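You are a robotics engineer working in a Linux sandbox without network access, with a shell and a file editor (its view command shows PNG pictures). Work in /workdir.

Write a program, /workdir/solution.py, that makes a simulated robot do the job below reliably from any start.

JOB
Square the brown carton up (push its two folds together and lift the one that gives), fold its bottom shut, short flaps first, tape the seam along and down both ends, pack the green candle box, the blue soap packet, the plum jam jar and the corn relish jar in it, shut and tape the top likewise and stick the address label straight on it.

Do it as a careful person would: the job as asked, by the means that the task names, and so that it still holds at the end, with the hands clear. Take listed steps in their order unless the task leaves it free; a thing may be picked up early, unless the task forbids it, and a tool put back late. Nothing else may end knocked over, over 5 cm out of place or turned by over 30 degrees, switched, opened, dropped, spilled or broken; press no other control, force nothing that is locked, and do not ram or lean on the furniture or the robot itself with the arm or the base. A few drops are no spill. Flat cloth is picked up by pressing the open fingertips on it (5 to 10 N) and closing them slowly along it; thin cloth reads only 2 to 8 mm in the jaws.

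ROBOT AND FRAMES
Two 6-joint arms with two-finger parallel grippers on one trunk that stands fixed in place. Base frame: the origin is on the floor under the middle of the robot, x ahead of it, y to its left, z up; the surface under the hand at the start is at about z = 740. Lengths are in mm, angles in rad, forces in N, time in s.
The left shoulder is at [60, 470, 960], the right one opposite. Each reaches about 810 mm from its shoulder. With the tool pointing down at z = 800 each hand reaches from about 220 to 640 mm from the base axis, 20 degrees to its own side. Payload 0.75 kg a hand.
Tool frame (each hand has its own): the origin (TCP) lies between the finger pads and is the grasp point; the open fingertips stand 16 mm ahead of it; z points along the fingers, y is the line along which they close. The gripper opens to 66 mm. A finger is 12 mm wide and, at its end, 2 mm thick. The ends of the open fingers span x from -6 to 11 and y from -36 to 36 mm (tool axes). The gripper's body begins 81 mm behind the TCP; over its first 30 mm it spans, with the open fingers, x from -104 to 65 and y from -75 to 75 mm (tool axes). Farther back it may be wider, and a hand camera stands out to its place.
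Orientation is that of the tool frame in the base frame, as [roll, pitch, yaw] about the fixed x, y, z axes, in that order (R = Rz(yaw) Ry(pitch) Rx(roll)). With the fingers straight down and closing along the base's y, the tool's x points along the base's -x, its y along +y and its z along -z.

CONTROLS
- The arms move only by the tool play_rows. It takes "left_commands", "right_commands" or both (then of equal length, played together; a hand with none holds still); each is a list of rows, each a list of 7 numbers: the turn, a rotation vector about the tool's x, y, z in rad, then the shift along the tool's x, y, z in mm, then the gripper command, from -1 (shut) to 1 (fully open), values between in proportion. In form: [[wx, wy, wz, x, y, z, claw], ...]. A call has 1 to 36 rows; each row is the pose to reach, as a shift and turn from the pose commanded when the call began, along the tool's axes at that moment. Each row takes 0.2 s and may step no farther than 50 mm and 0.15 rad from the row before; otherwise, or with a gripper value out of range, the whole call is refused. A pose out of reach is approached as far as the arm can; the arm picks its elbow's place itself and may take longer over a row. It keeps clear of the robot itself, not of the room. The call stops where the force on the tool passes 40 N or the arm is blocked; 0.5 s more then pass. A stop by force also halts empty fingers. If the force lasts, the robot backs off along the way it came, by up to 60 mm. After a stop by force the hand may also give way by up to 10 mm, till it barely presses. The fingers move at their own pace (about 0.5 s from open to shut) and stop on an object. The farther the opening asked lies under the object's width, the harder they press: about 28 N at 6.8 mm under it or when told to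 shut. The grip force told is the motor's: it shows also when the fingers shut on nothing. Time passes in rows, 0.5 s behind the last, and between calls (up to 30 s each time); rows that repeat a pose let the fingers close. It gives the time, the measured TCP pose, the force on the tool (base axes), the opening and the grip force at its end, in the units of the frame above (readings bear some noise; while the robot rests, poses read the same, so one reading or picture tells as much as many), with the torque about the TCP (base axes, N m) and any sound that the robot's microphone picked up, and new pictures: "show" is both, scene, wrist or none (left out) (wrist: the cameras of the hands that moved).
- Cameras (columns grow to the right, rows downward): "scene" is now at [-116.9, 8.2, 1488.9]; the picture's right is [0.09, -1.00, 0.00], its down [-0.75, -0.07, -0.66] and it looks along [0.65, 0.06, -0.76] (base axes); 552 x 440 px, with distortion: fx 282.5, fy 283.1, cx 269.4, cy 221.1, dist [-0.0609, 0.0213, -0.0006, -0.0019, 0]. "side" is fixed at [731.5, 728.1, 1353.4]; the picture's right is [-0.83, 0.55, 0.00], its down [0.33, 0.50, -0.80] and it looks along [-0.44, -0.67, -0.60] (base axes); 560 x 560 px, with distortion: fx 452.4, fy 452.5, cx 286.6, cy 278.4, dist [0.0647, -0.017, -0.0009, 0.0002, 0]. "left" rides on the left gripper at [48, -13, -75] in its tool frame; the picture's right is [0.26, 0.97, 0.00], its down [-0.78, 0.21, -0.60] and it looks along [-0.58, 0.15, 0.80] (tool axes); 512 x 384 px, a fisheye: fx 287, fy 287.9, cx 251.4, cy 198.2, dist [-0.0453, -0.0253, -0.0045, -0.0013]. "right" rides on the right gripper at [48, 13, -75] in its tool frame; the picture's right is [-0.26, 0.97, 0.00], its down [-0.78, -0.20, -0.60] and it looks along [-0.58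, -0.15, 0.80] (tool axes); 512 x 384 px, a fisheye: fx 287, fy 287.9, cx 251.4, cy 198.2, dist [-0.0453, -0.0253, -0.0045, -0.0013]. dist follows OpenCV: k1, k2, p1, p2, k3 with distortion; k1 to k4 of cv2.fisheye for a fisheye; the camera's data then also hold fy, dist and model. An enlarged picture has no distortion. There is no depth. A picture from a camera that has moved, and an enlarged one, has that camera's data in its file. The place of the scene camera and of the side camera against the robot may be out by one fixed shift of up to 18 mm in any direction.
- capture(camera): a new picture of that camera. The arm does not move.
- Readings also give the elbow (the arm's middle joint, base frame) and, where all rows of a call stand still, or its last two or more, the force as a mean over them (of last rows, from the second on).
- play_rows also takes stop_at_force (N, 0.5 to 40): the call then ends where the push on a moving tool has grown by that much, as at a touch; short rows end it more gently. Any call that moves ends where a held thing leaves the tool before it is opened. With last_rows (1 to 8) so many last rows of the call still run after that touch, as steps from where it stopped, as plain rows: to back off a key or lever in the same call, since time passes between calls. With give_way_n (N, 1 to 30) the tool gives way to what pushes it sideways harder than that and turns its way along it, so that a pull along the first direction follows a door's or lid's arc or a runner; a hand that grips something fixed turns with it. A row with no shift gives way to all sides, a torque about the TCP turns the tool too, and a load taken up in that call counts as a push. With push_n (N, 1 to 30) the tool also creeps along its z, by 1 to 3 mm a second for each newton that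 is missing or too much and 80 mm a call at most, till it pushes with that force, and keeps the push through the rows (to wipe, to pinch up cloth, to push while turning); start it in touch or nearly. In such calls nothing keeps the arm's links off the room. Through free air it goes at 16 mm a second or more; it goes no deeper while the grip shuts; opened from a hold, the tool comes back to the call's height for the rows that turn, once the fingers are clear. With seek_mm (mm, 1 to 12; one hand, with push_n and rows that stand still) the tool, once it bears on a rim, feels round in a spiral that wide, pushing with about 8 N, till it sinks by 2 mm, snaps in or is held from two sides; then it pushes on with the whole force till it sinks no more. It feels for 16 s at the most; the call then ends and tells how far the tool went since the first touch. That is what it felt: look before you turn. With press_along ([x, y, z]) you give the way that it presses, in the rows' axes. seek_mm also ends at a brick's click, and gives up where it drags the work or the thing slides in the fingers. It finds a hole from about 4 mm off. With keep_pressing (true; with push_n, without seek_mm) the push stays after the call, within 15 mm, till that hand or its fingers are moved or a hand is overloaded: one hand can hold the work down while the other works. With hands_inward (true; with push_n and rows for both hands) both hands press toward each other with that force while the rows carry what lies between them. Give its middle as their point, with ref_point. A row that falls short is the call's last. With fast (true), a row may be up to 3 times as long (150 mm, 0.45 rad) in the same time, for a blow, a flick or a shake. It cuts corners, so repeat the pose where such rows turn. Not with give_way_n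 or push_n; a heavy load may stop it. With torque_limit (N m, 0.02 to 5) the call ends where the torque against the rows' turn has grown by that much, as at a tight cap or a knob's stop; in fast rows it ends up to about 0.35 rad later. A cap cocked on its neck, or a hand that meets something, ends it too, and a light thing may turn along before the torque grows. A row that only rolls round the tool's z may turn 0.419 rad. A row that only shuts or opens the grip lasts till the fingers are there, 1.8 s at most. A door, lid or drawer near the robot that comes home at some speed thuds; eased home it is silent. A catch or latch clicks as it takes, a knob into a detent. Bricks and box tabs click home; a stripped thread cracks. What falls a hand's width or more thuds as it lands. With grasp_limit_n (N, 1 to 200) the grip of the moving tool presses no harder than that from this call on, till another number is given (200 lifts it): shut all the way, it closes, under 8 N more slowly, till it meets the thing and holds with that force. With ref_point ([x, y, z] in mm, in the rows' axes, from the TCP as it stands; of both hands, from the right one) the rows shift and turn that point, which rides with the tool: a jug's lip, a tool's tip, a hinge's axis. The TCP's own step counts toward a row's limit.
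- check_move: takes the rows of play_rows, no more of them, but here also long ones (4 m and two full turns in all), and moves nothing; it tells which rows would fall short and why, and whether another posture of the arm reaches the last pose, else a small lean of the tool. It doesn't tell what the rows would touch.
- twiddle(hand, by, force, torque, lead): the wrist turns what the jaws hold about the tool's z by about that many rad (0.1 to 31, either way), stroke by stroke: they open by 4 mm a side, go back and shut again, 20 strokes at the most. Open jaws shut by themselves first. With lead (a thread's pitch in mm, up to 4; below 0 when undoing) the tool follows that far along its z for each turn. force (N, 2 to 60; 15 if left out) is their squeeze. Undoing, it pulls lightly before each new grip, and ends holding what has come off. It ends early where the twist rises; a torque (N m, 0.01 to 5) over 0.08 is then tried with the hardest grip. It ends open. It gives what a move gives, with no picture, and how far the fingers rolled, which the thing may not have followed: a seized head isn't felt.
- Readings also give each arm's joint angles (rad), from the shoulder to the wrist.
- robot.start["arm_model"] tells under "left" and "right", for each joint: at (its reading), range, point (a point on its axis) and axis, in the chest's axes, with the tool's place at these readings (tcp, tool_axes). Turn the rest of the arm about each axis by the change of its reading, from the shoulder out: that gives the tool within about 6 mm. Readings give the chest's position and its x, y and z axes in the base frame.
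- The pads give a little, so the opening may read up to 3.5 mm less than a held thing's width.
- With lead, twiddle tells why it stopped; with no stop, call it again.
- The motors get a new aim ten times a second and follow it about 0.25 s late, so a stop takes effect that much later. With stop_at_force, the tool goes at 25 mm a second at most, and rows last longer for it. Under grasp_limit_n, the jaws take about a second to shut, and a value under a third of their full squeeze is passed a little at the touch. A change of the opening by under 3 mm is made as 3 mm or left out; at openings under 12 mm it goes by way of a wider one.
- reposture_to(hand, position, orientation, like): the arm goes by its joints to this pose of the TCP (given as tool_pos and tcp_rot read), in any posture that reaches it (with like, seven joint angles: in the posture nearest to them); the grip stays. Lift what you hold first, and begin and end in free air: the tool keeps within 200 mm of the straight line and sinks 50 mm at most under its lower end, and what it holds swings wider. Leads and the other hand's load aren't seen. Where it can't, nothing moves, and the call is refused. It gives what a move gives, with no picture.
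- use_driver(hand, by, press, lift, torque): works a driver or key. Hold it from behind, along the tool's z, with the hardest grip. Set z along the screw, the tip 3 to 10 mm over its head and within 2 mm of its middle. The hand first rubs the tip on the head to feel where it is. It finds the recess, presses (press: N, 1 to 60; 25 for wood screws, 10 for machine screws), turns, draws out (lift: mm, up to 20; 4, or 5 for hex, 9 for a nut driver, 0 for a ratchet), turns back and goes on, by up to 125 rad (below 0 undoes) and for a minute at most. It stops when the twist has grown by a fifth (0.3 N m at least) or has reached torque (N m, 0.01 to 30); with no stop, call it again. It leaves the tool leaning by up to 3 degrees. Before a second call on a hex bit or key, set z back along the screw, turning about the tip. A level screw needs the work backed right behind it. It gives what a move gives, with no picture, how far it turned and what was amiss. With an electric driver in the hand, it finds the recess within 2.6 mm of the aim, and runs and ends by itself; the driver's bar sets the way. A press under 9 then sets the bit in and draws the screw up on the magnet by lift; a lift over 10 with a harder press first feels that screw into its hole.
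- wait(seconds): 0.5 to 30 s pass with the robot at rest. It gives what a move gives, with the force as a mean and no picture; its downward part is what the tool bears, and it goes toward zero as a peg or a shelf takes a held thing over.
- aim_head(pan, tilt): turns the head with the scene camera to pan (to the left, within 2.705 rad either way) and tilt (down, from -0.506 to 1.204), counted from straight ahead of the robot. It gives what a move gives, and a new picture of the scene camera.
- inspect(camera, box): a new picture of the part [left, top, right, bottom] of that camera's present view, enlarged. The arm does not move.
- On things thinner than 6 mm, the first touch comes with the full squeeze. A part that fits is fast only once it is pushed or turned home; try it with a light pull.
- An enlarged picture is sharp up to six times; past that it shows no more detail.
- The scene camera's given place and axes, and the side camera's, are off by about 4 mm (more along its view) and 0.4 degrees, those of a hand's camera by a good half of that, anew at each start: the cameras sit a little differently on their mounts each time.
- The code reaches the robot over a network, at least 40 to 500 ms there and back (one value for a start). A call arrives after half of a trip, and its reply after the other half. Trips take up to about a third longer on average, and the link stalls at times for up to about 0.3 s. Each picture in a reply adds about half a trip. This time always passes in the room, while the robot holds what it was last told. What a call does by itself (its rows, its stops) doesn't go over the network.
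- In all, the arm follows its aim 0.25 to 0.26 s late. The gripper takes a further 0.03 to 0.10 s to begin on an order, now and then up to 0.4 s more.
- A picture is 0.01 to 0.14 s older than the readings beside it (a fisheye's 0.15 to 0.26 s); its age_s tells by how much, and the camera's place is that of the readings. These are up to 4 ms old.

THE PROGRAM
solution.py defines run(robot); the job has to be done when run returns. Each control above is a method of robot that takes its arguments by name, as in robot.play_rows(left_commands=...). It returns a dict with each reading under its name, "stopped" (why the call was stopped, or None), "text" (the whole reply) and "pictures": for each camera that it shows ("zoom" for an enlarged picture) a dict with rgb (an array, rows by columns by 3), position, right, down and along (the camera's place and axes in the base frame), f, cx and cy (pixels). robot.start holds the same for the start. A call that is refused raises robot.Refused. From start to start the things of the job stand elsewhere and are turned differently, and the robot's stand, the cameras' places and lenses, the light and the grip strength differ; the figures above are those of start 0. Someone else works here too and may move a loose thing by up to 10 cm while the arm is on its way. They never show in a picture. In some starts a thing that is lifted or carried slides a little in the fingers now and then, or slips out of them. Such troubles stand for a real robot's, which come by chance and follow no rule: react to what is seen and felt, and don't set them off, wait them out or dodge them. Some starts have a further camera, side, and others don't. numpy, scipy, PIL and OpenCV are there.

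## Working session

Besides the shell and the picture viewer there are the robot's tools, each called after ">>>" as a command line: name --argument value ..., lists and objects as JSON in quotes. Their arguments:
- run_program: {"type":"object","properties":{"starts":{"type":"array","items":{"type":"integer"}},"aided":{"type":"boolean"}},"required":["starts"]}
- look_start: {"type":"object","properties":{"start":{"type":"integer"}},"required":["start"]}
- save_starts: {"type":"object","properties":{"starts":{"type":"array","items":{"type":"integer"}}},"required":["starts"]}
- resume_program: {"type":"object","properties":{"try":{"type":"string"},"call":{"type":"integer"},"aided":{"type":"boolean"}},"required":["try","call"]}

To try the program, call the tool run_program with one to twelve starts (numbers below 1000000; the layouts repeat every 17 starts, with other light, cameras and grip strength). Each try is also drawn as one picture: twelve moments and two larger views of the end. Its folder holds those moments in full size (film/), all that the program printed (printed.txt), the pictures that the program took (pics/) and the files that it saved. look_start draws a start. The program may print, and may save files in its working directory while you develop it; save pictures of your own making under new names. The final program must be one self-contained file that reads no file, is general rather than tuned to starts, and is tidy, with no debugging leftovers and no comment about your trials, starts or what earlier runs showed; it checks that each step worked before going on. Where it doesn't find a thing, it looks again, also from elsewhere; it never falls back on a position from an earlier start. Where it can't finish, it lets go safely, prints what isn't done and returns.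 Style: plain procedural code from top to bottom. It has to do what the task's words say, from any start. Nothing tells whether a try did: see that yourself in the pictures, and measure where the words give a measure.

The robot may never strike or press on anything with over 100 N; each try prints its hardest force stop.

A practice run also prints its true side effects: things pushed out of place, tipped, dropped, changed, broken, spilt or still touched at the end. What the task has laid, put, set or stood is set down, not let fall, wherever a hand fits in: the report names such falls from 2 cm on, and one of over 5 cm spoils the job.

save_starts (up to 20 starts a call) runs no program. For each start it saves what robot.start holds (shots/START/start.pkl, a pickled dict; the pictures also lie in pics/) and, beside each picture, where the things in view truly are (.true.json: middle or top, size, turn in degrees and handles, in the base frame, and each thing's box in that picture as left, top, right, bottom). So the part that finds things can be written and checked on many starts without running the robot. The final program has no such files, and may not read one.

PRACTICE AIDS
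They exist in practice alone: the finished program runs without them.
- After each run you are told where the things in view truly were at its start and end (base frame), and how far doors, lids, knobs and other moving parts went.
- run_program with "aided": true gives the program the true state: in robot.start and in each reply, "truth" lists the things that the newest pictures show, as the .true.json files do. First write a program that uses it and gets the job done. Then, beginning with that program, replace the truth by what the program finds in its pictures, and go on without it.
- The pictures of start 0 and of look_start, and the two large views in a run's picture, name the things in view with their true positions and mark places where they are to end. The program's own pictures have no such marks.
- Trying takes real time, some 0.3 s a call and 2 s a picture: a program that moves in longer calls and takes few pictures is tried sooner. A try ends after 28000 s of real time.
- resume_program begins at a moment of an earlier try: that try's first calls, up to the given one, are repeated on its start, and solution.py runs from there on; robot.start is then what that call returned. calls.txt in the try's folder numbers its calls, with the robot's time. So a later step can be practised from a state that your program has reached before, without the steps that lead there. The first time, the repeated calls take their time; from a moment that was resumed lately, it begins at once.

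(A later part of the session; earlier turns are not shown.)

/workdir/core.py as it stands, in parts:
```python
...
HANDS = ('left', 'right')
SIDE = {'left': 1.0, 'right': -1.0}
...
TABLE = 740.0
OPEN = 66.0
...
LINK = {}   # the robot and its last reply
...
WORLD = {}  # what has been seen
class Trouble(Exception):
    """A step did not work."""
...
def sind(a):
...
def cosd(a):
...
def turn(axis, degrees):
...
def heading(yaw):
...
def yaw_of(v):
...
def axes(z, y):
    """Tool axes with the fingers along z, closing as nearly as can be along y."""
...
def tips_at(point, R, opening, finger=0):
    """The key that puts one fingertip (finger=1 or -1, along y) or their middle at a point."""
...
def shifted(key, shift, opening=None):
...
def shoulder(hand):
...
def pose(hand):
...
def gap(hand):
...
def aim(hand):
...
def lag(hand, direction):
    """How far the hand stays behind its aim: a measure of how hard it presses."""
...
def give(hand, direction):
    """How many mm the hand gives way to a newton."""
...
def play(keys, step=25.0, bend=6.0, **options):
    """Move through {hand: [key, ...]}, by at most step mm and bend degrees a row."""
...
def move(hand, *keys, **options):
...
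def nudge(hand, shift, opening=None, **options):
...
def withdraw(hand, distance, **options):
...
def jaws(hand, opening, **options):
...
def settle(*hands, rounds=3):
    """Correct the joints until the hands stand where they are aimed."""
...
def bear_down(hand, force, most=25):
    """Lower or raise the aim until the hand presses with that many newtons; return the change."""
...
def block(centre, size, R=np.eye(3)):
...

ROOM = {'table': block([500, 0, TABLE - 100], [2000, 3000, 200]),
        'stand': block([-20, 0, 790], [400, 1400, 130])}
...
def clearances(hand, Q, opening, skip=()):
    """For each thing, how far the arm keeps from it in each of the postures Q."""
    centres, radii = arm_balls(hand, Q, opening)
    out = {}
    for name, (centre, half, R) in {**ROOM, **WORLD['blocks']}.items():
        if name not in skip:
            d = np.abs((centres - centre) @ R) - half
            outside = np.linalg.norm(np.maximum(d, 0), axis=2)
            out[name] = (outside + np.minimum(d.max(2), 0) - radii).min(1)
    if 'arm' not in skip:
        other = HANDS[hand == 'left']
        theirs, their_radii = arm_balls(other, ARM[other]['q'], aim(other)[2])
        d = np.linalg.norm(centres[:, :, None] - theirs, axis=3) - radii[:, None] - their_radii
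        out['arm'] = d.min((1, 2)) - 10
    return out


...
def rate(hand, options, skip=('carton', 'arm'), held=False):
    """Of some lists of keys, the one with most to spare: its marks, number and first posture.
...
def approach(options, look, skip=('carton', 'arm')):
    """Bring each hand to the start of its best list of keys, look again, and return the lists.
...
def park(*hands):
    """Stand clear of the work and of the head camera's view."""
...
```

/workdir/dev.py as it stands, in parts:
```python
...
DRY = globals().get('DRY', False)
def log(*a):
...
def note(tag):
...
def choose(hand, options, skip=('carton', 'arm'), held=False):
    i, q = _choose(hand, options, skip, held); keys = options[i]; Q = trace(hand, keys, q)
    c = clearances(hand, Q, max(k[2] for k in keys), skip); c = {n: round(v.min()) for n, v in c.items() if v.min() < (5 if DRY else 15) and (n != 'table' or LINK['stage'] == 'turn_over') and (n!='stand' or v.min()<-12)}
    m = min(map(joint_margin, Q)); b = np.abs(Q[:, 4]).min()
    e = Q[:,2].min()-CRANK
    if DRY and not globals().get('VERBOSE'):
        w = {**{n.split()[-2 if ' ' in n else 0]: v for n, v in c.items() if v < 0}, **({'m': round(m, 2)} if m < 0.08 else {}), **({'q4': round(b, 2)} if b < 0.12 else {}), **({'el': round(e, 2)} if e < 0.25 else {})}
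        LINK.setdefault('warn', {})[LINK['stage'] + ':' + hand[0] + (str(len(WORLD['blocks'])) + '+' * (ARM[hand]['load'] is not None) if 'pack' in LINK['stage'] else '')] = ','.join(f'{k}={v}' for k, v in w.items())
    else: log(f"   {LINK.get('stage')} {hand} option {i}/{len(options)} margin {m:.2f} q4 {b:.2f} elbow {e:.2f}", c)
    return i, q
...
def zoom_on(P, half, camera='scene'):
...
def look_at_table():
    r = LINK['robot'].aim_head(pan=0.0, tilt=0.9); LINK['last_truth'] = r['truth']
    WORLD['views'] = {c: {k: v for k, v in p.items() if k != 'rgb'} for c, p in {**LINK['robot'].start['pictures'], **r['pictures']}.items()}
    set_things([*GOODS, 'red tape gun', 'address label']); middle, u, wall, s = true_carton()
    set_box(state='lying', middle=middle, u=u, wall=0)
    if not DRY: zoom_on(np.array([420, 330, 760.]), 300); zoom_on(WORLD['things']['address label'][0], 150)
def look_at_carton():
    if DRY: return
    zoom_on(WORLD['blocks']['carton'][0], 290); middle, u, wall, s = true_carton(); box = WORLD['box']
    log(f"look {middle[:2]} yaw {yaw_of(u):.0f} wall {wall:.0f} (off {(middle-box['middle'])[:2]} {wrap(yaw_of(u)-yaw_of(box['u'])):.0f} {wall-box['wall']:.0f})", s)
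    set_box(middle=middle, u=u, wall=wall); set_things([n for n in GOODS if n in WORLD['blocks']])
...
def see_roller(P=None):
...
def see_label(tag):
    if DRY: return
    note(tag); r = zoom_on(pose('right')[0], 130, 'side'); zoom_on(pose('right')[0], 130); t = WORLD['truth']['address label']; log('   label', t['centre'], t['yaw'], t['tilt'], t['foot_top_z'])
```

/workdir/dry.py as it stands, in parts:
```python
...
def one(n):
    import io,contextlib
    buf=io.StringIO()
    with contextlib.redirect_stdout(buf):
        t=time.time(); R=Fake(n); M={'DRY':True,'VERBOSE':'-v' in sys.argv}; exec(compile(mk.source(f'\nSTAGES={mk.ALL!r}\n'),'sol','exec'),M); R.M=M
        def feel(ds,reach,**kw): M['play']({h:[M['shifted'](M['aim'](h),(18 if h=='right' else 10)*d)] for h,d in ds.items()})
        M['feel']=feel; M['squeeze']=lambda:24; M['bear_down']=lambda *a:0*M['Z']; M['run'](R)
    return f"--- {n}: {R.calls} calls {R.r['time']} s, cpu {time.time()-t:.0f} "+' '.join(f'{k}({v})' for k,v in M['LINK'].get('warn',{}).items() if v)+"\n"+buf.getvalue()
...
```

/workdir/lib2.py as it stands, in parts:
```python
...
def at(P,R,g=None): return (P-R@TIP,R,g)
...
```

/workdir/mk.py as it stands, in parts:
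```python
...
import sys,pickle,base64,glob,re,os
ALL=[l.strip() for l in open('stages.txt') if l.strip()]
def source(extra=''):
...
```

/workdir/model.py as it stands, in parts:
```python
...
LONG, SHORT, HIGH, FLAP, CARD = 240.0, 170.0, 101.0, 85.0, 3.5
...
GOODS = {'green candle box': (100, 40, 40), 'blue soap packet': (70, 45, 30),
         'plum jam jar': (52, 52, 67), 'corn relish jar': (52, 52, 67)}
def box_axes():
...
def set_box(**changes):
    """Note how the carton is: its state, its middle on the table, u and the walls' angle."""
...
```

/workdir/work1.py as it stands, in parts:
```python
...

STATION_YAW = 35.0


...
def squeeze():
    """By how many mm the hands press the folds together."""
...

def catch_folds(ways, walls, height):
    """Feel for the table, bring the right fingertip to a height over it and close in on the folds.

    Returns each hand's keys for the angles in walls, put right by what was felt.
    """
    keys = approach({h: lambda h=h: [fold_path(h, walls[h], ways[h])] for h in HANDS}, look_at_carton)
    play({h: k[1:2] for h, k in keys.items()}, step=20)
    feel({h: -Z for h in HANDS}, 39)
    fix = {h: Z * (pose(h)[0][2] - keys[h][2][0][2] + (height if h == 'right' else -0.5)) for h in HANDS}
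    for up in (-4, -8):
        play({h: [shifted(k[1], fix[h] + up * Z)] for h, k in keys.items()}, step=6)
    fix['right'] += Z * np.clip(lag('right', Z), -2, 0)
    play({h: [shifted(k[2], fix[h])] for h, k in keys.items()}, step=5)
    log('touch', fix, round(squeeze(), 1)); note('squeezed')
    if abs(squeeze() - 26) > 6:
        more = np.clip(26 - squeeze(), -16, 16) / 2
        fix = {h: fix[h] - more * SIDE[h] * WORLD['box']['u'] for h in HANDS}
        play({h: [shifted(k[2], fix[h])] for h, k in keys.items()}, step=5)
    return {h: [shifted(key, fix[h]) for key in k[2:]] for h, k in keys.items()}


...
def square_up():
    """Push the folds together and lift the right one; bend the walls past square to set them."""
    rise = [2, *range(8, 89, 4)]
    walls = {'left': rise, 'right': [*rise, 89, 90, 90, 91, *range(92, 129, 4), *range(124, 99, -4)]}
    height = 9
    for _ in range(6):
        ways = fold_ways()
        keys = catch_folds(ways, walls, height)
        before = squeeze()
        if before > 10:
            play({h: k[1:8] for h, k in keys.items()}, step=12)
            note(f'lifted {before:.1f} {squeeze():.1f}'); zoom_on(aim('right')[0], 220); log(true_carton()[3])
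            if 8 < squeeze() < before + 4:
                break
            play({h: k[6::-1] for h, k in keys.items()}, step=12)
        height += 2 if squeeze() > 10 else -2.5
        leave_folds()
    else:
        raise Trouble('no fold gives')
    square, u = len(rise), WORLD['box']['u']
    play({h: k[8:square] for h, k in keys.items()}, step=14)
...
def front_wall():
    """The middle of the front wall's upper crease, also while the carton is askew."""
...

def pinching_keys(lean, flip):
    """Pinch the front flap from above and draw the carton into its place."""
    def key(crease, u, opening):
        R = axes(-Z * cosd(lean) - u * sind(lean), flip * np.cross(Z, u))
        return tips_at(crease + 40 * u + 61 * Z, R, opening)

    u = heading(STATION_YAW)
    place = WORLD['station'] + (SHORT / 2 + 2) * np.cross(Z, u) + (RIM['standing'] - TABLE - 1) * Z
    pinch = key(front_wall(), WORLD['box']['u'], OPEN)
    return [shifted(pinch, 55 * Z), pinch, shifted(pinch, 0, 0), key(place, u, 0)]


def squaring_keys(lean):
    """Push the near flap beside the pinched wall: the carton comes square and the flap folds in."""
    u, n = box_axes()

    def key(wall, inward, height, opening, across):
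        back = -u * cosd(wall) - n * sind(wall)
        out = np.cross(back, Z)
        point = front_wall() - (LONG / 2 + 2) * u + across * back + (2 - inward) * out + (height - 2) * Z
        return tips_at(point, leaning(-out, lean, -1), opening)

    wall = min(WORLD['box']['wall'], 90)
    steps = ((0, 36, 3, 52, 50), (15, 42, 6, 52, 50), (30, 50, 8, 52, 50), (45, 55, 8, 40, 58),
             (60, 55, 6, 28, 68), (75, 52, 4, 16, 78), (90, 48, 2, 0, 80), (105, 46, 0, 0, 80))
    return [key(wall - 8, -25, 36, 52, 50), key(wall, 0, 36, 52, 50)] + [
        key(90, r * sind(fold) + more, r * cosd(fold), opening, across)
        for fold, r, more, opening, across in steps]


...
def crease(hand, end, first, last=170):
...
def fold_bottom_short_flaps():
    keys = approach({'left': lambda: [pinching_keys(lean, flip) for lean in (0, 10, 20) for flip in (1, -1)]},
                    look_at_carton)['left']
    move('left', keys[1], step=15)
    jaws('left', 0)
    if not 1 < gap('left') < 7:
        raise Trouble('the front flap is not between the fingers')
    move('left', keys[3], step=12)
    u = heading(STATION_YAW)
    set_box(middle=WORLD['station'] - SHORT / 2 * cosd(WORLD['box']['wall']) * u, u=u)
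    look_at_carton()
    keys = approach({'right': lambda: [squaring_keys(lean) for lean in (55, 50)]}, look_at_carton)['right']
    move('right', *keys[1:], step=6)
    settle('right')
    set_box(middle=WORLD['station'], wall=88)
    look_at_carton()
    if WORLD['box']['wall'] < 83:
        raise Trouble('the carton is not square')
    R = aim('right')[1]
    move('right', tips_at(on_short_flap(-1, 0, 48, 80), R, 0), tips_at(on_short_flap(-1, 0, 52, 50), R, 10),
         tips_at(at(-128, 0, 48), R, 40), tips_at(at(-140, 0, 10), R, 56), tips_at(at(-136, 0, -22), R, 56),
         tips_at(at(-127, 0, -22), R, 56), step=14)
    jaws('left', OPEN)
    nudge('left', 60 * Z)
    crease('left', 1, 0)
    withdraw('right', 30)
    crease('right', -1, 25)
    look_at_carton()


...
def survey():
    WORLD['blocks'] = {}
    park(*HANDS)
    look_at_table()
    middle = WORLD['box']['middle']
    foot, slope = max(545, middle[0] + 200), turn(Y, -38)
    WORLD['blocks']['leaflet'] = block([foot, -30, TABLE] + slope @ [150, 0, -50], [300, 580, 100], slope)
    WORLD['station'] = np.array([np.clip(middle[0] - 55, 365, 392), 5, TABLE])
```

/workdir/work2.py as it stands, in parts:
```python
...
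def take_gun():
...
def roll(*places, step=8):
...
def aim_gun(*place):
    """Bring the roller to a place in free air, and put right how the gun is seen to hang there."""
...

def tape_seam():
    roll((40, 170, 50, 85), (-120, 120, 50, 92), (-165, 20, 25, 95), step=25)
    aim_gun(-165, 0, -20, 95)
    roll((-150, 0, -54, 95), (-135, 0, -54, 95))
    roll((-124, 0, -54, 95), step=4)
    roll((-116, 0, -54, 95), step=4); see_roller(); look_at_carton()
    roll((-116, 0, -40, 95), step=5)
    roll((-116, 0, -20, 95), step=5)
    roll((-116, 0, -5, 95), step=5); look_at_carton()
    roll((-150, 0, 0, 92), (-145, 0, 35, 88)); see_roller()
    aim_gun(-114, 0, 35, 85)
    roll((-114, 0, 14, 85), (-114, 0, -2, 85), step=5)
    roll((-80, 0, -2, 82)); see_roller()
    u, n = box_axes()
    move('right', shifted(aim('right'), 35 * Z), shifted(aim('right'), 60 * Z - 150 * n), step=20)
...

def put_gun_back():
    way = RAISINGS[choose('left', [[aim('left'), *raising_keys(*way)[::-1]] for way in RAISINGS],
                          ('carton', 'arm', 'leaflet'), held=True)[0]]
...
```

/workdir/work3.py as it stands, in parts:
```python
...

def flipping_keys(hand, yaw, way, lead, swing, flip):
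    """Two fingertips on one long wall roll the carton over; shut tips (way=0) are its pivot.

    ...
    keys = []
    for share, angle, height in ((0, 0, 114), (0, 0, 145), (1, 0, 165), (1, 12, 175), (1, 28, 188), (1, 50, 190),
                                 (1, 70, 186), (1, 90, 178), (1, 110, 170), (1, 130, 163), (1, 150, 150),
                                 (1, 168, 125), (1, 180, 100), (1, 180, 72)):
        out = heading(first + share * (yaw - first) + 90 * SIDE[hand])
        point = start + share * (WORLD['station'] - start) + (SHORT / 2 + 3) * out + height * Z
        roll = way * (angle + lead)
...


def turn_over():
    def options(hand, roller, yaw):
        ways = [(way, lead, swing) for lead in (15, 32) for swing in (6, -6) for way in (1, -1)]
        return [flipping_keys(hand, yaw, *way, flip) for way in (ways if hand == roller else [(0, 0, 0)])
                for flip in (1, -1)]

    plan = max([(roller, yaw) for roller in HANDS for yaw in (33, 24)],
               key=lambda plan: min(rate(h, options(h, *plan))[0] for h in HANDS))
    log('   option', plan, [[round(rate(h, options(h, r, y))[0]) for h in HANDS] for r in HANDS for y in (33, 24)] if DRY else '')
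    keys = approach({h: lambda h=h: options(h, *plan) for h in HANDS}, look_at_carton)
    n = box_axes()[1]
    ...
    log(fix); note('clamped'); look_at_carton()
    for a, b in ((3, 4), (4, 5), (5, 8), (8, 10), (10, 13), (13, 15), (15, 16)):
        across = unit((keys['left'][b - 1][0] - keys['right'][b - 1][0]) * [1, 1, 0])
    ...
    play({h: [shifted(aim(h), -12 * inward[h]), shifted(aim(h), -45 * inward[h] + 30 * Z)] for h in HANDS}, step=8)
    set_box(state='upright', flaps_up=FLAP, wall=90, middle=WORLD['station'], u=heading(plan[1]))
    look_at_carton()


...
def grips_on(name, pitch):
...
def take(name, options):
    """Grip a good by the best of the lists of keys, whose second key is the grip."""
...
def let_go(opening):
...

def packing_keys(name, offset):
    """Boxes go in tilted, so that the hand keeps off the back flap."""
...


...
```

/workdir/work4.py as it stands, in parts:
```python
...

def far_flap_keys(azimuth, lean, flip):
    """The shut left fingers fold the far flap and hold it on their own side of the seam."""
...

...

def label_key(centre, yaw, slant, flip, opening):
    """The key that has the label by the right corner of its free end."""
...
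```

View /workdir/tmp/m.png

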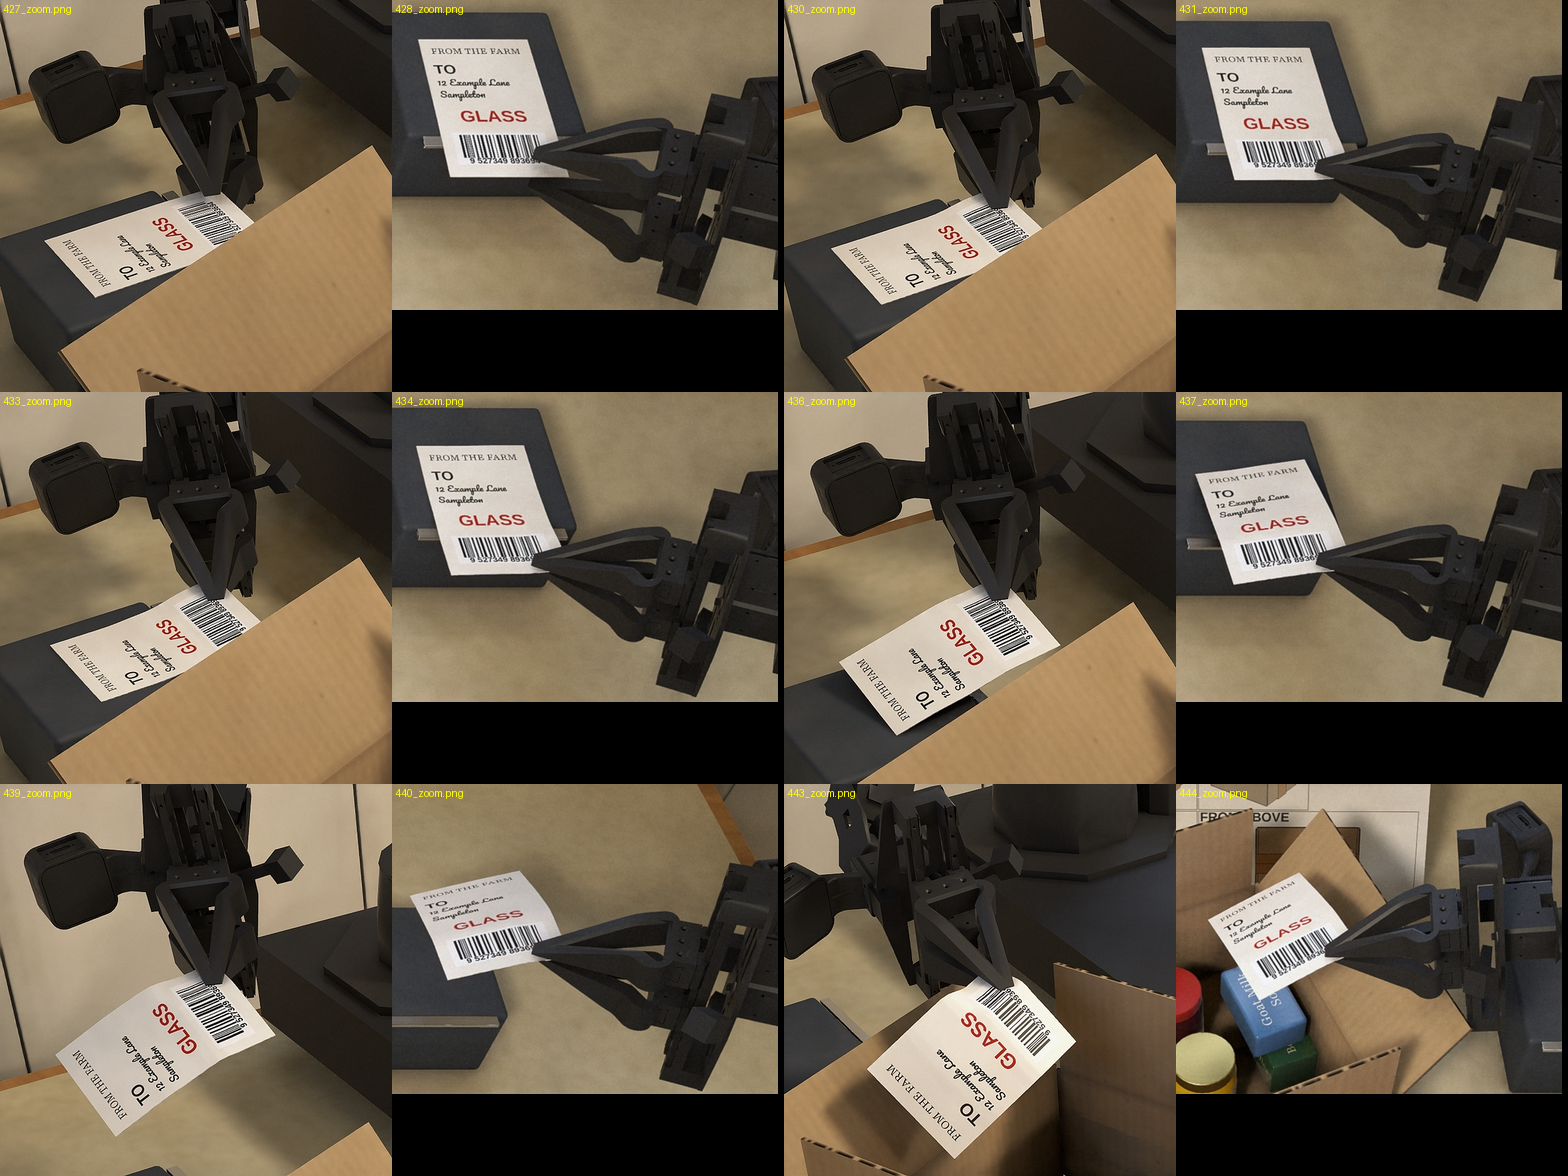

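```bash
cd /workdir; python3 - <<'E'
s=open('work1.py').read()
# squaring
s=s.replace("STATION_YAW = 35.0\n","STATION_YAW, TAPING_YAW = 35.0, 43.0\n")
a=s.index("    fix = {h: Z * (pose(h)[0][2] - keys[h][2][0][2]"); b=s.index("    log('touch', fix")
s=s[:a]+'''    fix = {h: Z * (pose(h)[0][2] - keys[h][2][0][2] + (height if h == 'right' else -2)) for h in HANDS}
    out = {h: SIDE[h] * WORLD['box']['u'] for h in HANDS}
    move('right', shifted(keys['right'][2], fix['right'] + 27 * out['right'] + 4 * Z), step=6)
    for distance in (27, 20):
        play({h: [shifted(k[2], fix[h] + distance * out[h])] for h, k in keys.items()}, step=5)
    fix['right'] += Z * np.clip(lag('right', Z), -3, 0)
    play({h: [shifted(k[2], fix[h])] for h, k in keys.items()}, step=5)
'''+s[b:]
s=s.replace("fix = {h: fix[h] - more * SIDE[h] * WORLD['box']['u'] for h in HANDS}","fix = {h: fix[h] - more * out[h] for h in HANDS}")
s=s.replace("    height = 9\n","    height = 10\n")
s=s.replace("""        before = squeeze()
        if before > 10:
""","""        before = span()
        if squeeze() > 10:
""").replace("note(f'lifted {before:.1f} {squeeze():.1f}')","note(f'lifted {span() - before:.1f} {squeeze():.1f}')").replace("if 8 < squeeze() < before + 4:","if squeeze() > 8 and span() < before - 7:")
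s=s.replace("def catch_folds(","def span():\n    return np.linalg.norm(pose('left')[0] - pose('right')[0])\n\n\ndef catch_folds(")
# drawing into place
a=s.index("def pinching_keys"); b=s.index("def squaring_keys")
s=s[:a]+'''def draw_into_place(yaw):
    """Pinch the front flap from above and draw the carton to the station."""
    def keys(lean, flip):
        def key(crease, u, opening):
            R = axes(-Z * cosd(lean) - u * sind(lean), flip * np.cross(Z, u))
            return tips_at(crease + 40 * u + 61 * Z, R, opening)

        place = WORLD['station'] + (SHORT / 2 + 2) * heading(yaw + 90) + (at(0, 0, -1)[2] - TABLE) * Z
        pinch = key(front_wall(), WORLD['box']['u'], OPEN)
        return [shifted(pinch, 55 * Z), pinch, shifted(pinch, 0, 0), key(place, heading(yaw), 0)]

    way = approach({'left': lambda: [keys(lean, flip) for lean in (0, 10, 20) for flip in (1, -1)]},
                   look_at_carton)['left']
    move('left', way[1], step=15)
    jaws('left', 0)
    if not 1 < gap('left') < 7:
        raise Trouble('the front flap is not between the fingers')
    move('left', way[3], step=12)
    set_box(middle=WORLD['station'] - SHORT / 2 * cosd(WORLD['box']['wall']) * heading(yaw), u=heading(yaw))


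def release_flap():
    jaws('left', OPEN)
    nudge('left', 60 * Z)


def turn_for_taping():
    """Turned like this, the carton lets the gun's handle pass beside the leaflet."""
    draw_into_place(TAPING_YAW)
    release_flap()


'''+s[b:]
a=s.index("    keys = approach({'left': lambda: [pinching_keys"); b=s.index("    look_at_carton()\n    keys = approach({'right': lambda: [squaring_keys")
s=s[:a]+"    draw_into_place(STATION_YAW)\n"+s[b:]
s=s.replace("""    jaws('left', OPEN)
    nudge('left', 60 * Z)
    crease('left', 1, 0)""","""    release_flap()
    crease('left', 1, 0)""")
a=s.index("    foot, slope = max"); b=s.index("    WORLD['station'] =")
s=s[:a]+s[b:]
open('work1.py','w').write(s)

s=open('work2.py').read()
a=s.index("def tape_seam"); b=s.index("def put_gun_back")
s=s[:a]+'''def press_roller(place, direction, force, reach):
    """Step the roller along a direction in carton axes until it bears; return how far it went."""
    toward = np.c_[(*box_axes(), Z)] @ direction
    least = lag('left', toward)
    for way in range(4, reach, 4):
        roll((*place[:3] + way * direction, place[3]))
        least = min(least, lag('left', toward))
        if lag('left', toward) - least > force * give('left', toward) or (DRY and way > reach / 2):
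            return way
    raise Trouble('the roller felt nothing')


def tape_seam():
    roll((40, 170, 50, 85), (-120, 120, 50, 90), (-165, 20, 25, 92), step=25)
    aim_gun(-165, 0, -20, 92)
    roll((-160, 0, -58, 92), (-146, 0, -56, 92))
    near = -146 + press_roller((-146, 0, -55, 92), X, 6, 50)
    see_roller(at(-120, 0, -20))
    roll((near, 0, -30, 92), step=5)
    roll((near, 0, -4, 92), step=5)
    roll((near - 8, 0, 12, 90), (-118, 0, 24, 86), step=5)
    aim_gun(-116, 0, 26, 84)
    top = 26 - press_roller((-116, 0, 26, 84), -Z, 9, 50)
    roll((-80, 0, top, 82))
    u, n = box_axes()
    move('right', shifted(aim('right'), 35 * Z), shifted(aim('right'), 60 * Z - 150 * n), step=20)
    roll((0, 0, top, 80))
    roll((118, 0, top, 78))
    look_at_carton()
    keys = approach({'right': lambda: [[tips_at(at(-165, 0, 20), R, OPEN), tips_at(at(-140, 0, -22), R, OPEN),
                                        tips_at(at(-122, 0, -22), R, OPEN)]
                                       for R in (slanting(0, lean, flip) for lean in (50, 40, 30) for flip in (-1, 1))]},
                    look_at_carton)['right']
    move('right', *keys[1:], step=10)
    roll((118, 0, 30, 70), (158, 0, 25, 45), step=12)
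    aim_gun(155, 0, -6, 25)
    far = 146 - press_roller((146, 0, -6, 25), -X, 7, 50)
    roll((far, 0, -30, 25), step=5)
    roll((far, 0, -60, 25), step=5); see_roller()
    for dip in (40, 50, 58, 66):
        roll((far + 6, 0, -60, dip), step=5)
        if 'snap' in LINK['heard']:
            break
    roll((170, 0, -55, 60), (165, 30, 50, 70), step=15); see_roller(at(120, 0, -20))
    withdraw('right', 60)


'''+s[b:]
open('work2.py','w').write(s)

s=open('work3.py').read()
s=s.replace("def flipping_keys(hand, yaw, way, lead, swing, flip):","def flipping_keys(hand, aside, yaw, way, lead, swing, flip):")
s=s.replace("(WORLD['station'] - start) + (SHORT / 2 + 3) * out","(WORLD['station'] + aside * Y - start) + (SHORT / 2 + 3) * out")
s=s.replace("((0, 0, 114), (0, 0, 145),","((0, 0, 110), (0, 0, 145),").replace("(1, 168, 125), (1, 180, 100), (1, 180, 72))","(1, 168, 128), (1, 183, 104), (1, 183, 72))")
s=s.replace("def options(hand, roller, yaw):","def options(hand, roller, *place):").replace("flipping_keys(hand, yaw, *way, flip)","flipping_keys(hand, *place, *way, flip)")
a=s.index("    plan = max("); b=s.index("    keys = approach({h: lambda h=h: options(h, *plan)")
s=s[:a]+'''    plan = max([(roller, aside, yaw) for roller in HANDS for aside in (0, 50) for yaw in (38, 26, 12)],
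               key=lambda plan: min(rate(h, options(h, *plan))[0] for h in HANDS))
    log('   option', plan)
'''+s[b:]
s=s.replace("middle=WORLD['station'], u=heading(plan[1]))","middle=WORLD['station'] + plan[1] * Y, u=heading(plan[2]))")
s=s.replace("((3, 4), (4, 5), (5, 8), (8, 10), (10, 13), (13, 15), (15, 16))","((3, 4), (4, 10), (10, 16))")
s=s.replace("def packing_keys(",'''def in_the_way(name, point):
    """By how much a good at this point would be in the way of the work on the carton."""
    u, n = box_axes()
    fold = WORLD['box']['middle'] + (LONG + SHORT) / 2 * u
    reach = GOODS[name][0] / 2 + GOODS[name][2] / 2
    return reach + max(wide - distance_to_line(point, start, end) for wide, start, end in (
        (60, fold, fold + 20 * u), (20, fold - 135 * n, fold + 135 * n),
        (185, WORLD['station'], WORLD['station'] + 20 * Y),
        (30, WORLD['station'], WORLD['station'] + 280 * heading(122))))


def distance_to_line(point, start, end):
    way, offset = (end - start)[:2], (point - start)[:2]
    return np.linalg.norm(offset - way * np.clip(offset @ way / (way @ way + 1e-6), 0, 1))


def free_place(name):
    """The nearest place out of the way to which a good can be slid in a straight line."""
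    start, radius = WORLD['things'][name][0], np.hypot(*GOODS[name][:2]) / 2 - 8 * ('jar' in name)
    front = min(WORLD['things'][good][0][0] for good in GOODS) - 5
    places = [start + distance * heading(yaw) for distance in range(30, 260, 20) for yaw in range(-15, 196, 15)]

    def cost(place):
        line = np.linspace(start, place, 10)
        room = np.min([distance_to_block(line, other) for key, other in WORLD['blocks'].items() if key != name], 0) - radius
        reach = np.linalg.norm((place - shoulder('left'))[:2])
        return (np.linalg.norm(place - start) + 10 * max(0, in_the_way(name, place)) + 10 * max(0, 40 - room[-1])
                + 100 * max(0, min(10, room[0]) - room.min(), front - place[0], 170 - reach, reach - 560))

    return min([start, *places], key=cost)


def clear_goods():
    """Slide those goods aside that stand where the carton is made up."""
    for name in sorted(GOODS, key=lambda name: -WORLD['things'][name][0][1]):
        if in_the_way(name, WORLD['things'][name][0]) < 12:
            continue
        LINK['dry width'] = GOODS[name][1]
        place = free_place(name)

        def options():
            way = place - WORLD['things'][name][0]
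            return [[shifted(k, 70 * Z), k, shifted(k, 7 * Z, 0), shifted(k, way + 7 * Z, 0), shifted(k, way, 0)]
                    for pitch in (0, 12, -12) for k in grips_on(name, pitch)]

        log('   option: slide', name, WORLD['things'][name][0][:2], place[:2], round(in_the_way(name, place)))
        size, R = 2 * WORLD['blocks'][name][1], WORLD['blocks'][name][2]
        move('left', *take(name, options)[2:], step=12)
        let_go(OPEN)
        LINK['dry width'] = 0
        WORLD['things'][name], WORLD['blocks'][name] = (place, WORLD['things'][name][1]), block(place, size, R)
        nudge('left', 80 * Z)


def packing_keys(''')
open('work3.py','w').write(s)

s=open('core.py').read()
s=s.replace("""    for name, (centre, half, R) in {**ROOM, **WORLD['blocks']}.items():
        if name not in skip:
            d = np.abs((centres - centre) @ R) - half
            outside = np.linalg.norm(np.maximum(d, 0), axis=2)
            out[name] = (outside + np.minimum(d.max(2), 0) - radii).min(1)
""","""    for name, thing in {**ROOM, **WORLD['blocks']}.items():
        if name not in skip:
            out[name] = (distance_to_block(centres, thing) - radii).min(1)
""")
s=s.replace("ROOM = {'table'","""def distance_to_block(points, thing):
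    centre, half, R = thing
    d = np.abs((points - centre) @ R) - half
    return np.linalg.norm(np.maximum(d, 0), axis=-1) + np.minimum(d.max(-1), 0)


ROOM = {'table'""")
open('core.py','w').write(s)

s=open('work4.py').read()
a=s.index("def label_key")
s=s[:a]+'''def label_key(centre, yaw, slant, flip, tilt, opening):
    """The key that has the flat label by the right corner of its free end."""
    right, ahead = heading(yaw), heading(yaw + 90)
    R = axes((ahead * sind(slant) - right * cosd(slant)) * cosd(tilt) - Z * sind(tilt), flip * Z)
    return tips_at(centre - 43 * ahead + 16 * right, R, opening)


def labelling_keys(slant, flip):
    centre, yaw = WORLD['things']['address label']
    pinch, ahead = label_key(centre, yaw, slant, flip, 10, 30), heading(yaw + 90)
    there = label_key(at(0, LABEL_PLACE, 0), yaw_of(WORLD['box']['u']) - 90, slant, flip, 4, 0)
    return [shifted(pinch, -45 * pinch[1][:, 2] - 15 * ahead), pinch, shifted(pinch, 10 * Z - 10 * ahead, 0),
            shifted(pinch, 40 * Z - 20 * ahead, 0), shifted(pinch, 130 * Z - 20 * ahead, 0),
            shifted(there, 110 * Z), shifted(there, 75 * Z), shifted(there, 10 * Z)]


def pressing_options(places, opening):
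    return [[shifted(key, up * Z) for key in (tips_at(at(*place), R, opening) for place in places) for up in (25, 0, 25)]
            for R in (slanting(180, lean, flip) for lean in (0, 10) for flip in (1, -1))]


def stick_label():
    park('left')
    keys = approach({'right': lambda: [labelling_keys(slant, flip) for slant in (25, 10, 40) for flip in (1, -1)]},
                    look_at_label, ('carton', 'arm', 'feeder'))['right']
    move('right', keys[1], step=10)
    settle('right'); see_label('at')
    jaws('right', 0); note('shut')
    move('right', *keys[2:5], step=10)
    move('right', *keys[5:7], step=16)
    settle('right'); see_label('over')
    u = WORLD['box']['u']
    for up in (55, 40, 25, 10):
        move('right', shifted(keys[7], (up - 10) * Z + up**2 / 170 * u), step=6); see_label(f'up {up}')
    press = approach({'left': lambda: pressing_options([(35, LABEL_PLACE, 0)], 30)}, look_at_carton, ('carton',))['left']
    move('left', press[1], step=8)
    bear_down('left', 6); see_label('held')
    move('right', shifted(aim('right'), 8 * Z, 16), shifted(aim('right'), 8 * Z, 16))
    withdraw('right', 60, step=8); see_label('gone')
    park('right')
    for a in (14, -14, -43, 43):
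        move('left', shifted(press[0], 0), shifted(press[0], (a - 35) * u), shifted(press[1], (a - 35) * u), step=10)
        bear_down('left', 6)
    move('left', shifted(aim('left'), 80 * Z))
    park('left'); zoom_on(at(0, 0, 0), 170); see_label('end')
'''
s=s.replace("def far_flap_keys","LABEL_PLACE = -43.0  # across the carton\n\n\ndef far_flap_keys")
open('work4.py','w').write(s)

s=open('dev.py').read()
s=s.replace("""    set_box(state='lying', middle=middle, u=u, wall=0)
""","""    set_box(state='lying', middle=middle, u=u, wall=0)
    C = [(330,102),(415,105),(426,11),(415,5),(339,39),(315,105),(306,-20),(403,64),(447,-31),(466,-82),(458,-57),(322,52),(393,115),(468,83),(348,-29),(345,48),(359,124)]
    i = np.argmin(np.linalg.norm(np.array(C) - WORLD['truth']['brown carton']['centre'][:2], axis=1)); slope = turn(Y, -54)
    foot = [640,670,660,670,545,572,560,590,730,730,680,620,610,740,700,570,690][i]; edge = [220,230,170,130,170,230,90,160,130,110,50,170,240,160,120,150,230][i]
    WORLD['blocks']['leaflet'] = block([foot, edge - 210, TABLE] + slope @ [164, 0, -30], [340, 430, 70], slope)
""")
s=s.replace("note(tag); r = zoom_on(pose('right')[0], 130, 'side'); zoom_on(pose('right')[0], 130);","note(tag); zoom_on(pose('right')[0] if tag != 'end' else at(0, 0, 0), 130, 'side' if tag in ('end', 'up 40', 'up 10') and 'side' in WORLD['views'] else 'scene');")
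s=s.replace("(n != 'table' or LINK['stage'] == 'turn_over')","(n != 'table' or (LINK['stage'] == 'turn_over' and v.min() < -3))")
open('dev.py','w').write(s)
open('stages.txt','w').write('\n'.join('survey clear_goods free_carton square_up stand_up fold_bottom_short_flaps turn_for_taping fold_long_flaps take_gun tape_seam put_gun_back turn_over turn_for_taping() spread_flaps pack_all shut_top take_gun() tape_seam() put_gun_back() stick_label'.split())+'\n')
s=open('dry.py').read()
s=s.replace("M['squeeze']=lambda:24;","M['squeeze']=lambda:24; M['span']=lambda c=iter(range(0,-1000,-10)):next(c);")
open('dry.py','w').write(s)
E
export OMP_NUM_THREADS=1; time python3 dry.py 2>&1 | cut -c1-420
```

```text
--- 0: 322 calls 731.3 s, cpu 8 turn_over:r(m=0.04) shut_top:l(q4=0.09) stick_label:l(el=0.18)
   option: slide blue soap packet [418. 279.] [485.6 297.1] -1
   option ('right', 0, 26)
   tape_seam() option: check [-146.    0.  -56.] margin 0.44 q4 1.12 elbow 1.39 {'stand': -15}
   tape_seam() option: check [-80.  -0.  -2.] margin 0.67 q4 1.11 elbow 1.58 {'arm': -7}
TROUBLE in stick_label the left hand cannot reach [402. -19. 883.] ['stick_label:1363', 'move:273', 'play:243', 'commands_for:228']
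--- 1: 320 calls 747.7 s, cpu 9 turn_over:r(m=0.04) shut_top:l(q4=0.09) stick_label:l(el=0.18)
   option: slide blue soap packet [410. 298.] [428.1 365.6] -11
   option: slide corn relish jar [324. 295.] [324. 295.] 16
   option ('right', 0, 26)
   tape_seam() option: check [-146.    0.  -56.] margin 0.44 q4 1.12 elbow 1.39 {'stand': -15}
   tape_seam() option: check [-80.  -0.  -2.] margin 0.67 q4 1.11 elbow 1.58 {'arm': -7}
TROUBLE in stick_label the left hand cannot reach [402. -19. 883.] ['stick_label:1363', 'move:273', 'play:243', 'commands_for:228']
--- 2: 32 calls 57.1 s, cpu 1 free_carton:l(q4=0.09) square_up:l(q4=0.09)
   option: slide corn relish jar [377. 233.] [426.5 282.5] -13
   option: slide blue soap packet [468. 209.] [497.  216.8] 9
TROUBLE in square_up the left hand cannot reach [389.  41. 799.] ['square_up:720', 'move:273', 'play:243', 'commands_for:228']
--- 3: 319 calls 753.5 s, cpu 8 turn_over:r(m=0.04) shut_top:l(q4=0.09) stick_label:l(el=0.18)
   option: slide corn relish jar [305. 205.] [305. 275.] -3
   option: slide blue soap packet [410. 198.] [436. 213.] 39
   option ('right', 0, 26)
   tape_seam() option: check [-146.    0.  -56.] margin 0.44 q4 1.12 elbow 1.39 {'stand': -15}
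   tape_seam() option: check [-80.  -0.  -2.] margin 0.67 q4 1.11 elbow 1.58 {'arm': -7}
TROUBLE in stick_label the left hand cannot reach [402. -19. 883.] ['stick_label:1363', 'move:273', 'play:243', 'commands_for:228']
--- 4: 332 calls 771.7 s, cpu 8 turn_over:l(relish=-1) turn_over:r(table=-21,m=0.06) pack_all:l7(carton=-6) shut_top:l(q4=0.09) stick_label:l(el=0.18)
   option: slide blue soap packet [314. 245.] [362.3 257.9] 11
   option: slide corn relish jar [223. 235.] [266.3 260. ] 38
   option ('right', 50, 26)
   tape_seam() option: check [-146.    0.  -56.] margin 0.44 q4 1.12 elbow 1.39 {'stand': -15}
   tape_seam() option: check [-80.  -0.  -2.] margin 0.67 q4 1.11 elbow 1.58 {'arm': -7}
TROUBLE in stick_label the left hand cannot reach [402. -19. 883.] ['stick_label:1363', 'move:273', 'play:243', 'commands_for:228']
--- 5: 329 calls 745.9 s, cpu 9 turn_over:r(m=0.04) shut_top:l(q4=0.09) stick_label:l(el=0.18)
   option: slide blue soap packet [302. 311.] [332. 311.] 42
   option: slide corn relish jar [205. 305.] [234.  312.8] 17
   option ('right', 0, 26)
   tape_seam() option: check [-146.    0.  -56.] margin 0.44 q4 1.12 elbow 1.39 {'stand': -15}
   tape_seam() option: check [-80.  -0.  -2.] margin 0.67 q4 1.11 elbow 1.58 {'arm': -7}
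TROUBLE in stick_label the left hand cannot reach [402. -19. 883.] ['stick_label:1363', 'move:273', 'play:243', 'commands_for:228']
--- 6: 340 calls 783.1 s, cpu 9 turn_over:r(leaflet=-3,m=0.04) shut_top:l(q4=0.09) stick_label:r(stand=-18) stick_label:l(el=0.18)
   option: slide plum jam jar [253. 296.] [282.  303.8] 0
   option: slide corn relish jar [242. 206.] [263.2 227.2] 58
   option: slide blue soap packet [327. 176.] [372.  253.9] 6
   option ('right', 0, 26)
   tape_seam() option: check [-146.    0.  -56.] margin 0.44 q4 1.12 elbow 1.39 {'stand': -15}
   tape_seam() option: check [-80.  -0.  -2.] margin 0.67 q4 1.11 elbow 1.58 {'arm': -7}
TROUBLE in stick_label the left hand cannot reach [402. -19. 883.] ['stick_label:1363', 'move:273', 'play:243', 'commands_for:228']
--- 7: 306 calls 726.1 s, cpu 8 turn_over:r(m=0.04) shut_top:l(q4=0.09) stick_label:l(el=0.18)
   option ('right', 0, 26)
   tape_seam() option: check [-146.    0.  -56.] margin 0.44 q4 1.12 elbow 1.39 {'stand': -15}
   tape_seam() option: check [-80.  -0.  -2.] margin 0.67 q4 1.11 elbow 1.58 {'arm': -7}
TROUBLE in stick_label the left hand cannot reach [402. -19. 883.] ['stick_label:1363', 'move:273', 'play:243', 'commands_for:228']
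--- 8: 145 calls 335.6 s, cpu 4 turn_over:l(m=0.05)
   option: slide corn relish jar [398. 206.] [433.  266.6] -1
   option: slide blue soap packet [513. 203.] [539. 218.] -8
   option ('left', 0, 38)
TROUBLE in turn_over the right hand cannot reach [484. -98. 855.] ['turn_over:1118', 'approach:485', 'choose:1402', 'choose:424']
--- 9: 311 calls 722.1 s, cpu 7 turn_over:r(m=0.01) pack_all:l7(carton=-27) shut_top:l(q4=0.1)
   option: slide corn relish jar [360. 135.] [524.5 230. ] -4
   option: slide blue soap packet [472. 110.] [407.  222.6] 36
   option ('right', 50, 26)
   tape_seam() option: check [-80.  -0.  -2.] margin 0.66 q4 1.09 elbow 1.57 {'arm': -7}
TROUBLE in stick_label the left hand cannot reach [440.  -1. 884.] ['stick_label:1356', 'approach:485', 'choose:1402', 'choose:424']
--- 10: 148 calls 342.8 s, cpu 4 turn_over:l(m=0.05)
   option: slide green candle box [422. 253.] [448. 268.] 6
   option: slide corn relish jar [340. 148.] [340. 258.] 6
   option ('left', 0, 38)
TROUBLE in turn_over the right hand cannot reach [484. -98. 855.] ['turn_over:1118', 'approach:485', 'choose:1402', 'choose:424']
--- 11: 321 calls 752.9 s, cpu 8 free_carton:l(relish=-4) turn_over:r(m=0.04) shut_top:l(q4=0.09) stick_label:r(stand=-28) stick_label:l(el=0.18)
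   option ('right', 0, 26)
   tape_seam() option: check [-146.    0.  -56.] margin 0.44 q4 1.12 elbow 1.39 {'stand': -15}
   tape_seam() option: check [-80.  -0.  -2.] margin 0.67 q4 1.11 elbow 1.58 {'arm': -7}
TROUBLE in stick_label the left hand cannot reach [402. -19. 883.] ['stick_label:1363', 'move:273', 'play:243', 'commands_for:228']
--- 12: 320 calls 743.1 s, cpu 8 turn_over:r(m=0.04) pack_all:l7(relish=-1) shut_top:l(q4=0.09) stick_label:l(el=0.18)
   option: slide blue soap packet [370. 341.] [292.1 386. ] -54
   option: slide corn relish jar [279. 276.] [294. 302.] 12
   option ('right', 0, 26)
   tape_seam() option: check [-146.    0.  -56.] margin 0.44 q4 1.12 elbow 1.39 {'stand': -15}
   tape_seam() option: check [-80.  -0.  -2.] margin 0.67 q4 1.11 elbow 1.58 {'arm': -7}
TROUBLE in stick_label the left hand cannot reach [402. -19. 883.] ['stick_label:1363', 'move:273', 'play:243', 'commands_for:228']
--- 13: 300 calls 709.3 s, cpu 8 turn_over:r(m=0.0) shut_top:l(q4=0.1)
   option ('right', 50, 26)
   tape_seam() option: check [-80.  -0.  -2.] margin 0.66 q4 1.09 elbow 1.56 {'arm': -7}
TROUBLE in stick_label the left hand cannot reach [442.  -1. 884.] ['stick_label:1356', 'approach:485', 'choose:1402', 'choose:424']
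--- 14: 330 calls 762.3 s, cpu 10 turn_over:r(m=0.04) pack_all:l8(jam=-1) shut_top:l(q4=0.09) stick_label:l(el=0.18)
   option: slide blue soap packet [288. 239.] [295.8 268. ] -1
   option: slide corn relish jar [335. 171.] [464.9 246. ] 2
   option ('right', 0, 26)
   tape_seam() option: check [-146.    0.  -56.] margin 0.44 q4 1.12 elbow 1.39 {'stand': -15}
   tape_seam() option: check [-80.  -0.  -2.] margin 0.67 q4 1.11 elbow 1.58 {'arm': -7}
TROUBLE in stick_label the left hand cannot reach [402. -19. 883.] ['stick_label:1363', 'move:273', 'play:243', 'commands_for:228']
--- 15: 326 calls 768.1 s, cpu 9 turn_over:r(m=0.04) shut_top:l(q4=0.09) stick_label:r(stand=-30) stick_label:l(el=0.18)
   option: slide corn relish jar [274. 252.] [360.9 275.3] 14
   option ('right', 0, 26)
   tape_seam() option: check [-146.    0.  -56.] margin 0.44 q4 1.12 elbow 1.39 {'stand': -15}
   tape_seam() option: check [-80.  -0.  -2.] margin 0.67 q4 1.11 elbow 1.58 {'arm': -7}
TROUBLE in stick_label the left hand cannot reach [402. -19. 883.] ['stick_label:1363', 'move:273', 'play:243', 'commands_for:228']
--- 16: 311 calls 720.3 s, cpu 8 turn_over:r(table=-21,feeder=-1,m=0.06) shut_top:l(q4=0.09) stick_label:l(el=0.18)
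   option: slide blue soap packet [396. 326.] [446. 326.] -1
   option ('right', 50, 26)
   tape_seam() option: check [-146.    0.  -56.] margin 0.44 q4 1.12 elbow 1.39 {'stand': -15}
   tape_seam() option: check [-80.  -0.  -2.] margin 0.67 q4 1.11 elbow 1.58 {'arm': -7}
TROUBLE in stick_label the left hand cannot reach [402. -19. 883.] ['stick_label:1363', 'move:273', 'play:243', 'commands_for:228']
real	1m3.971s
user	2m3.814s
sys	0m1.432s
```

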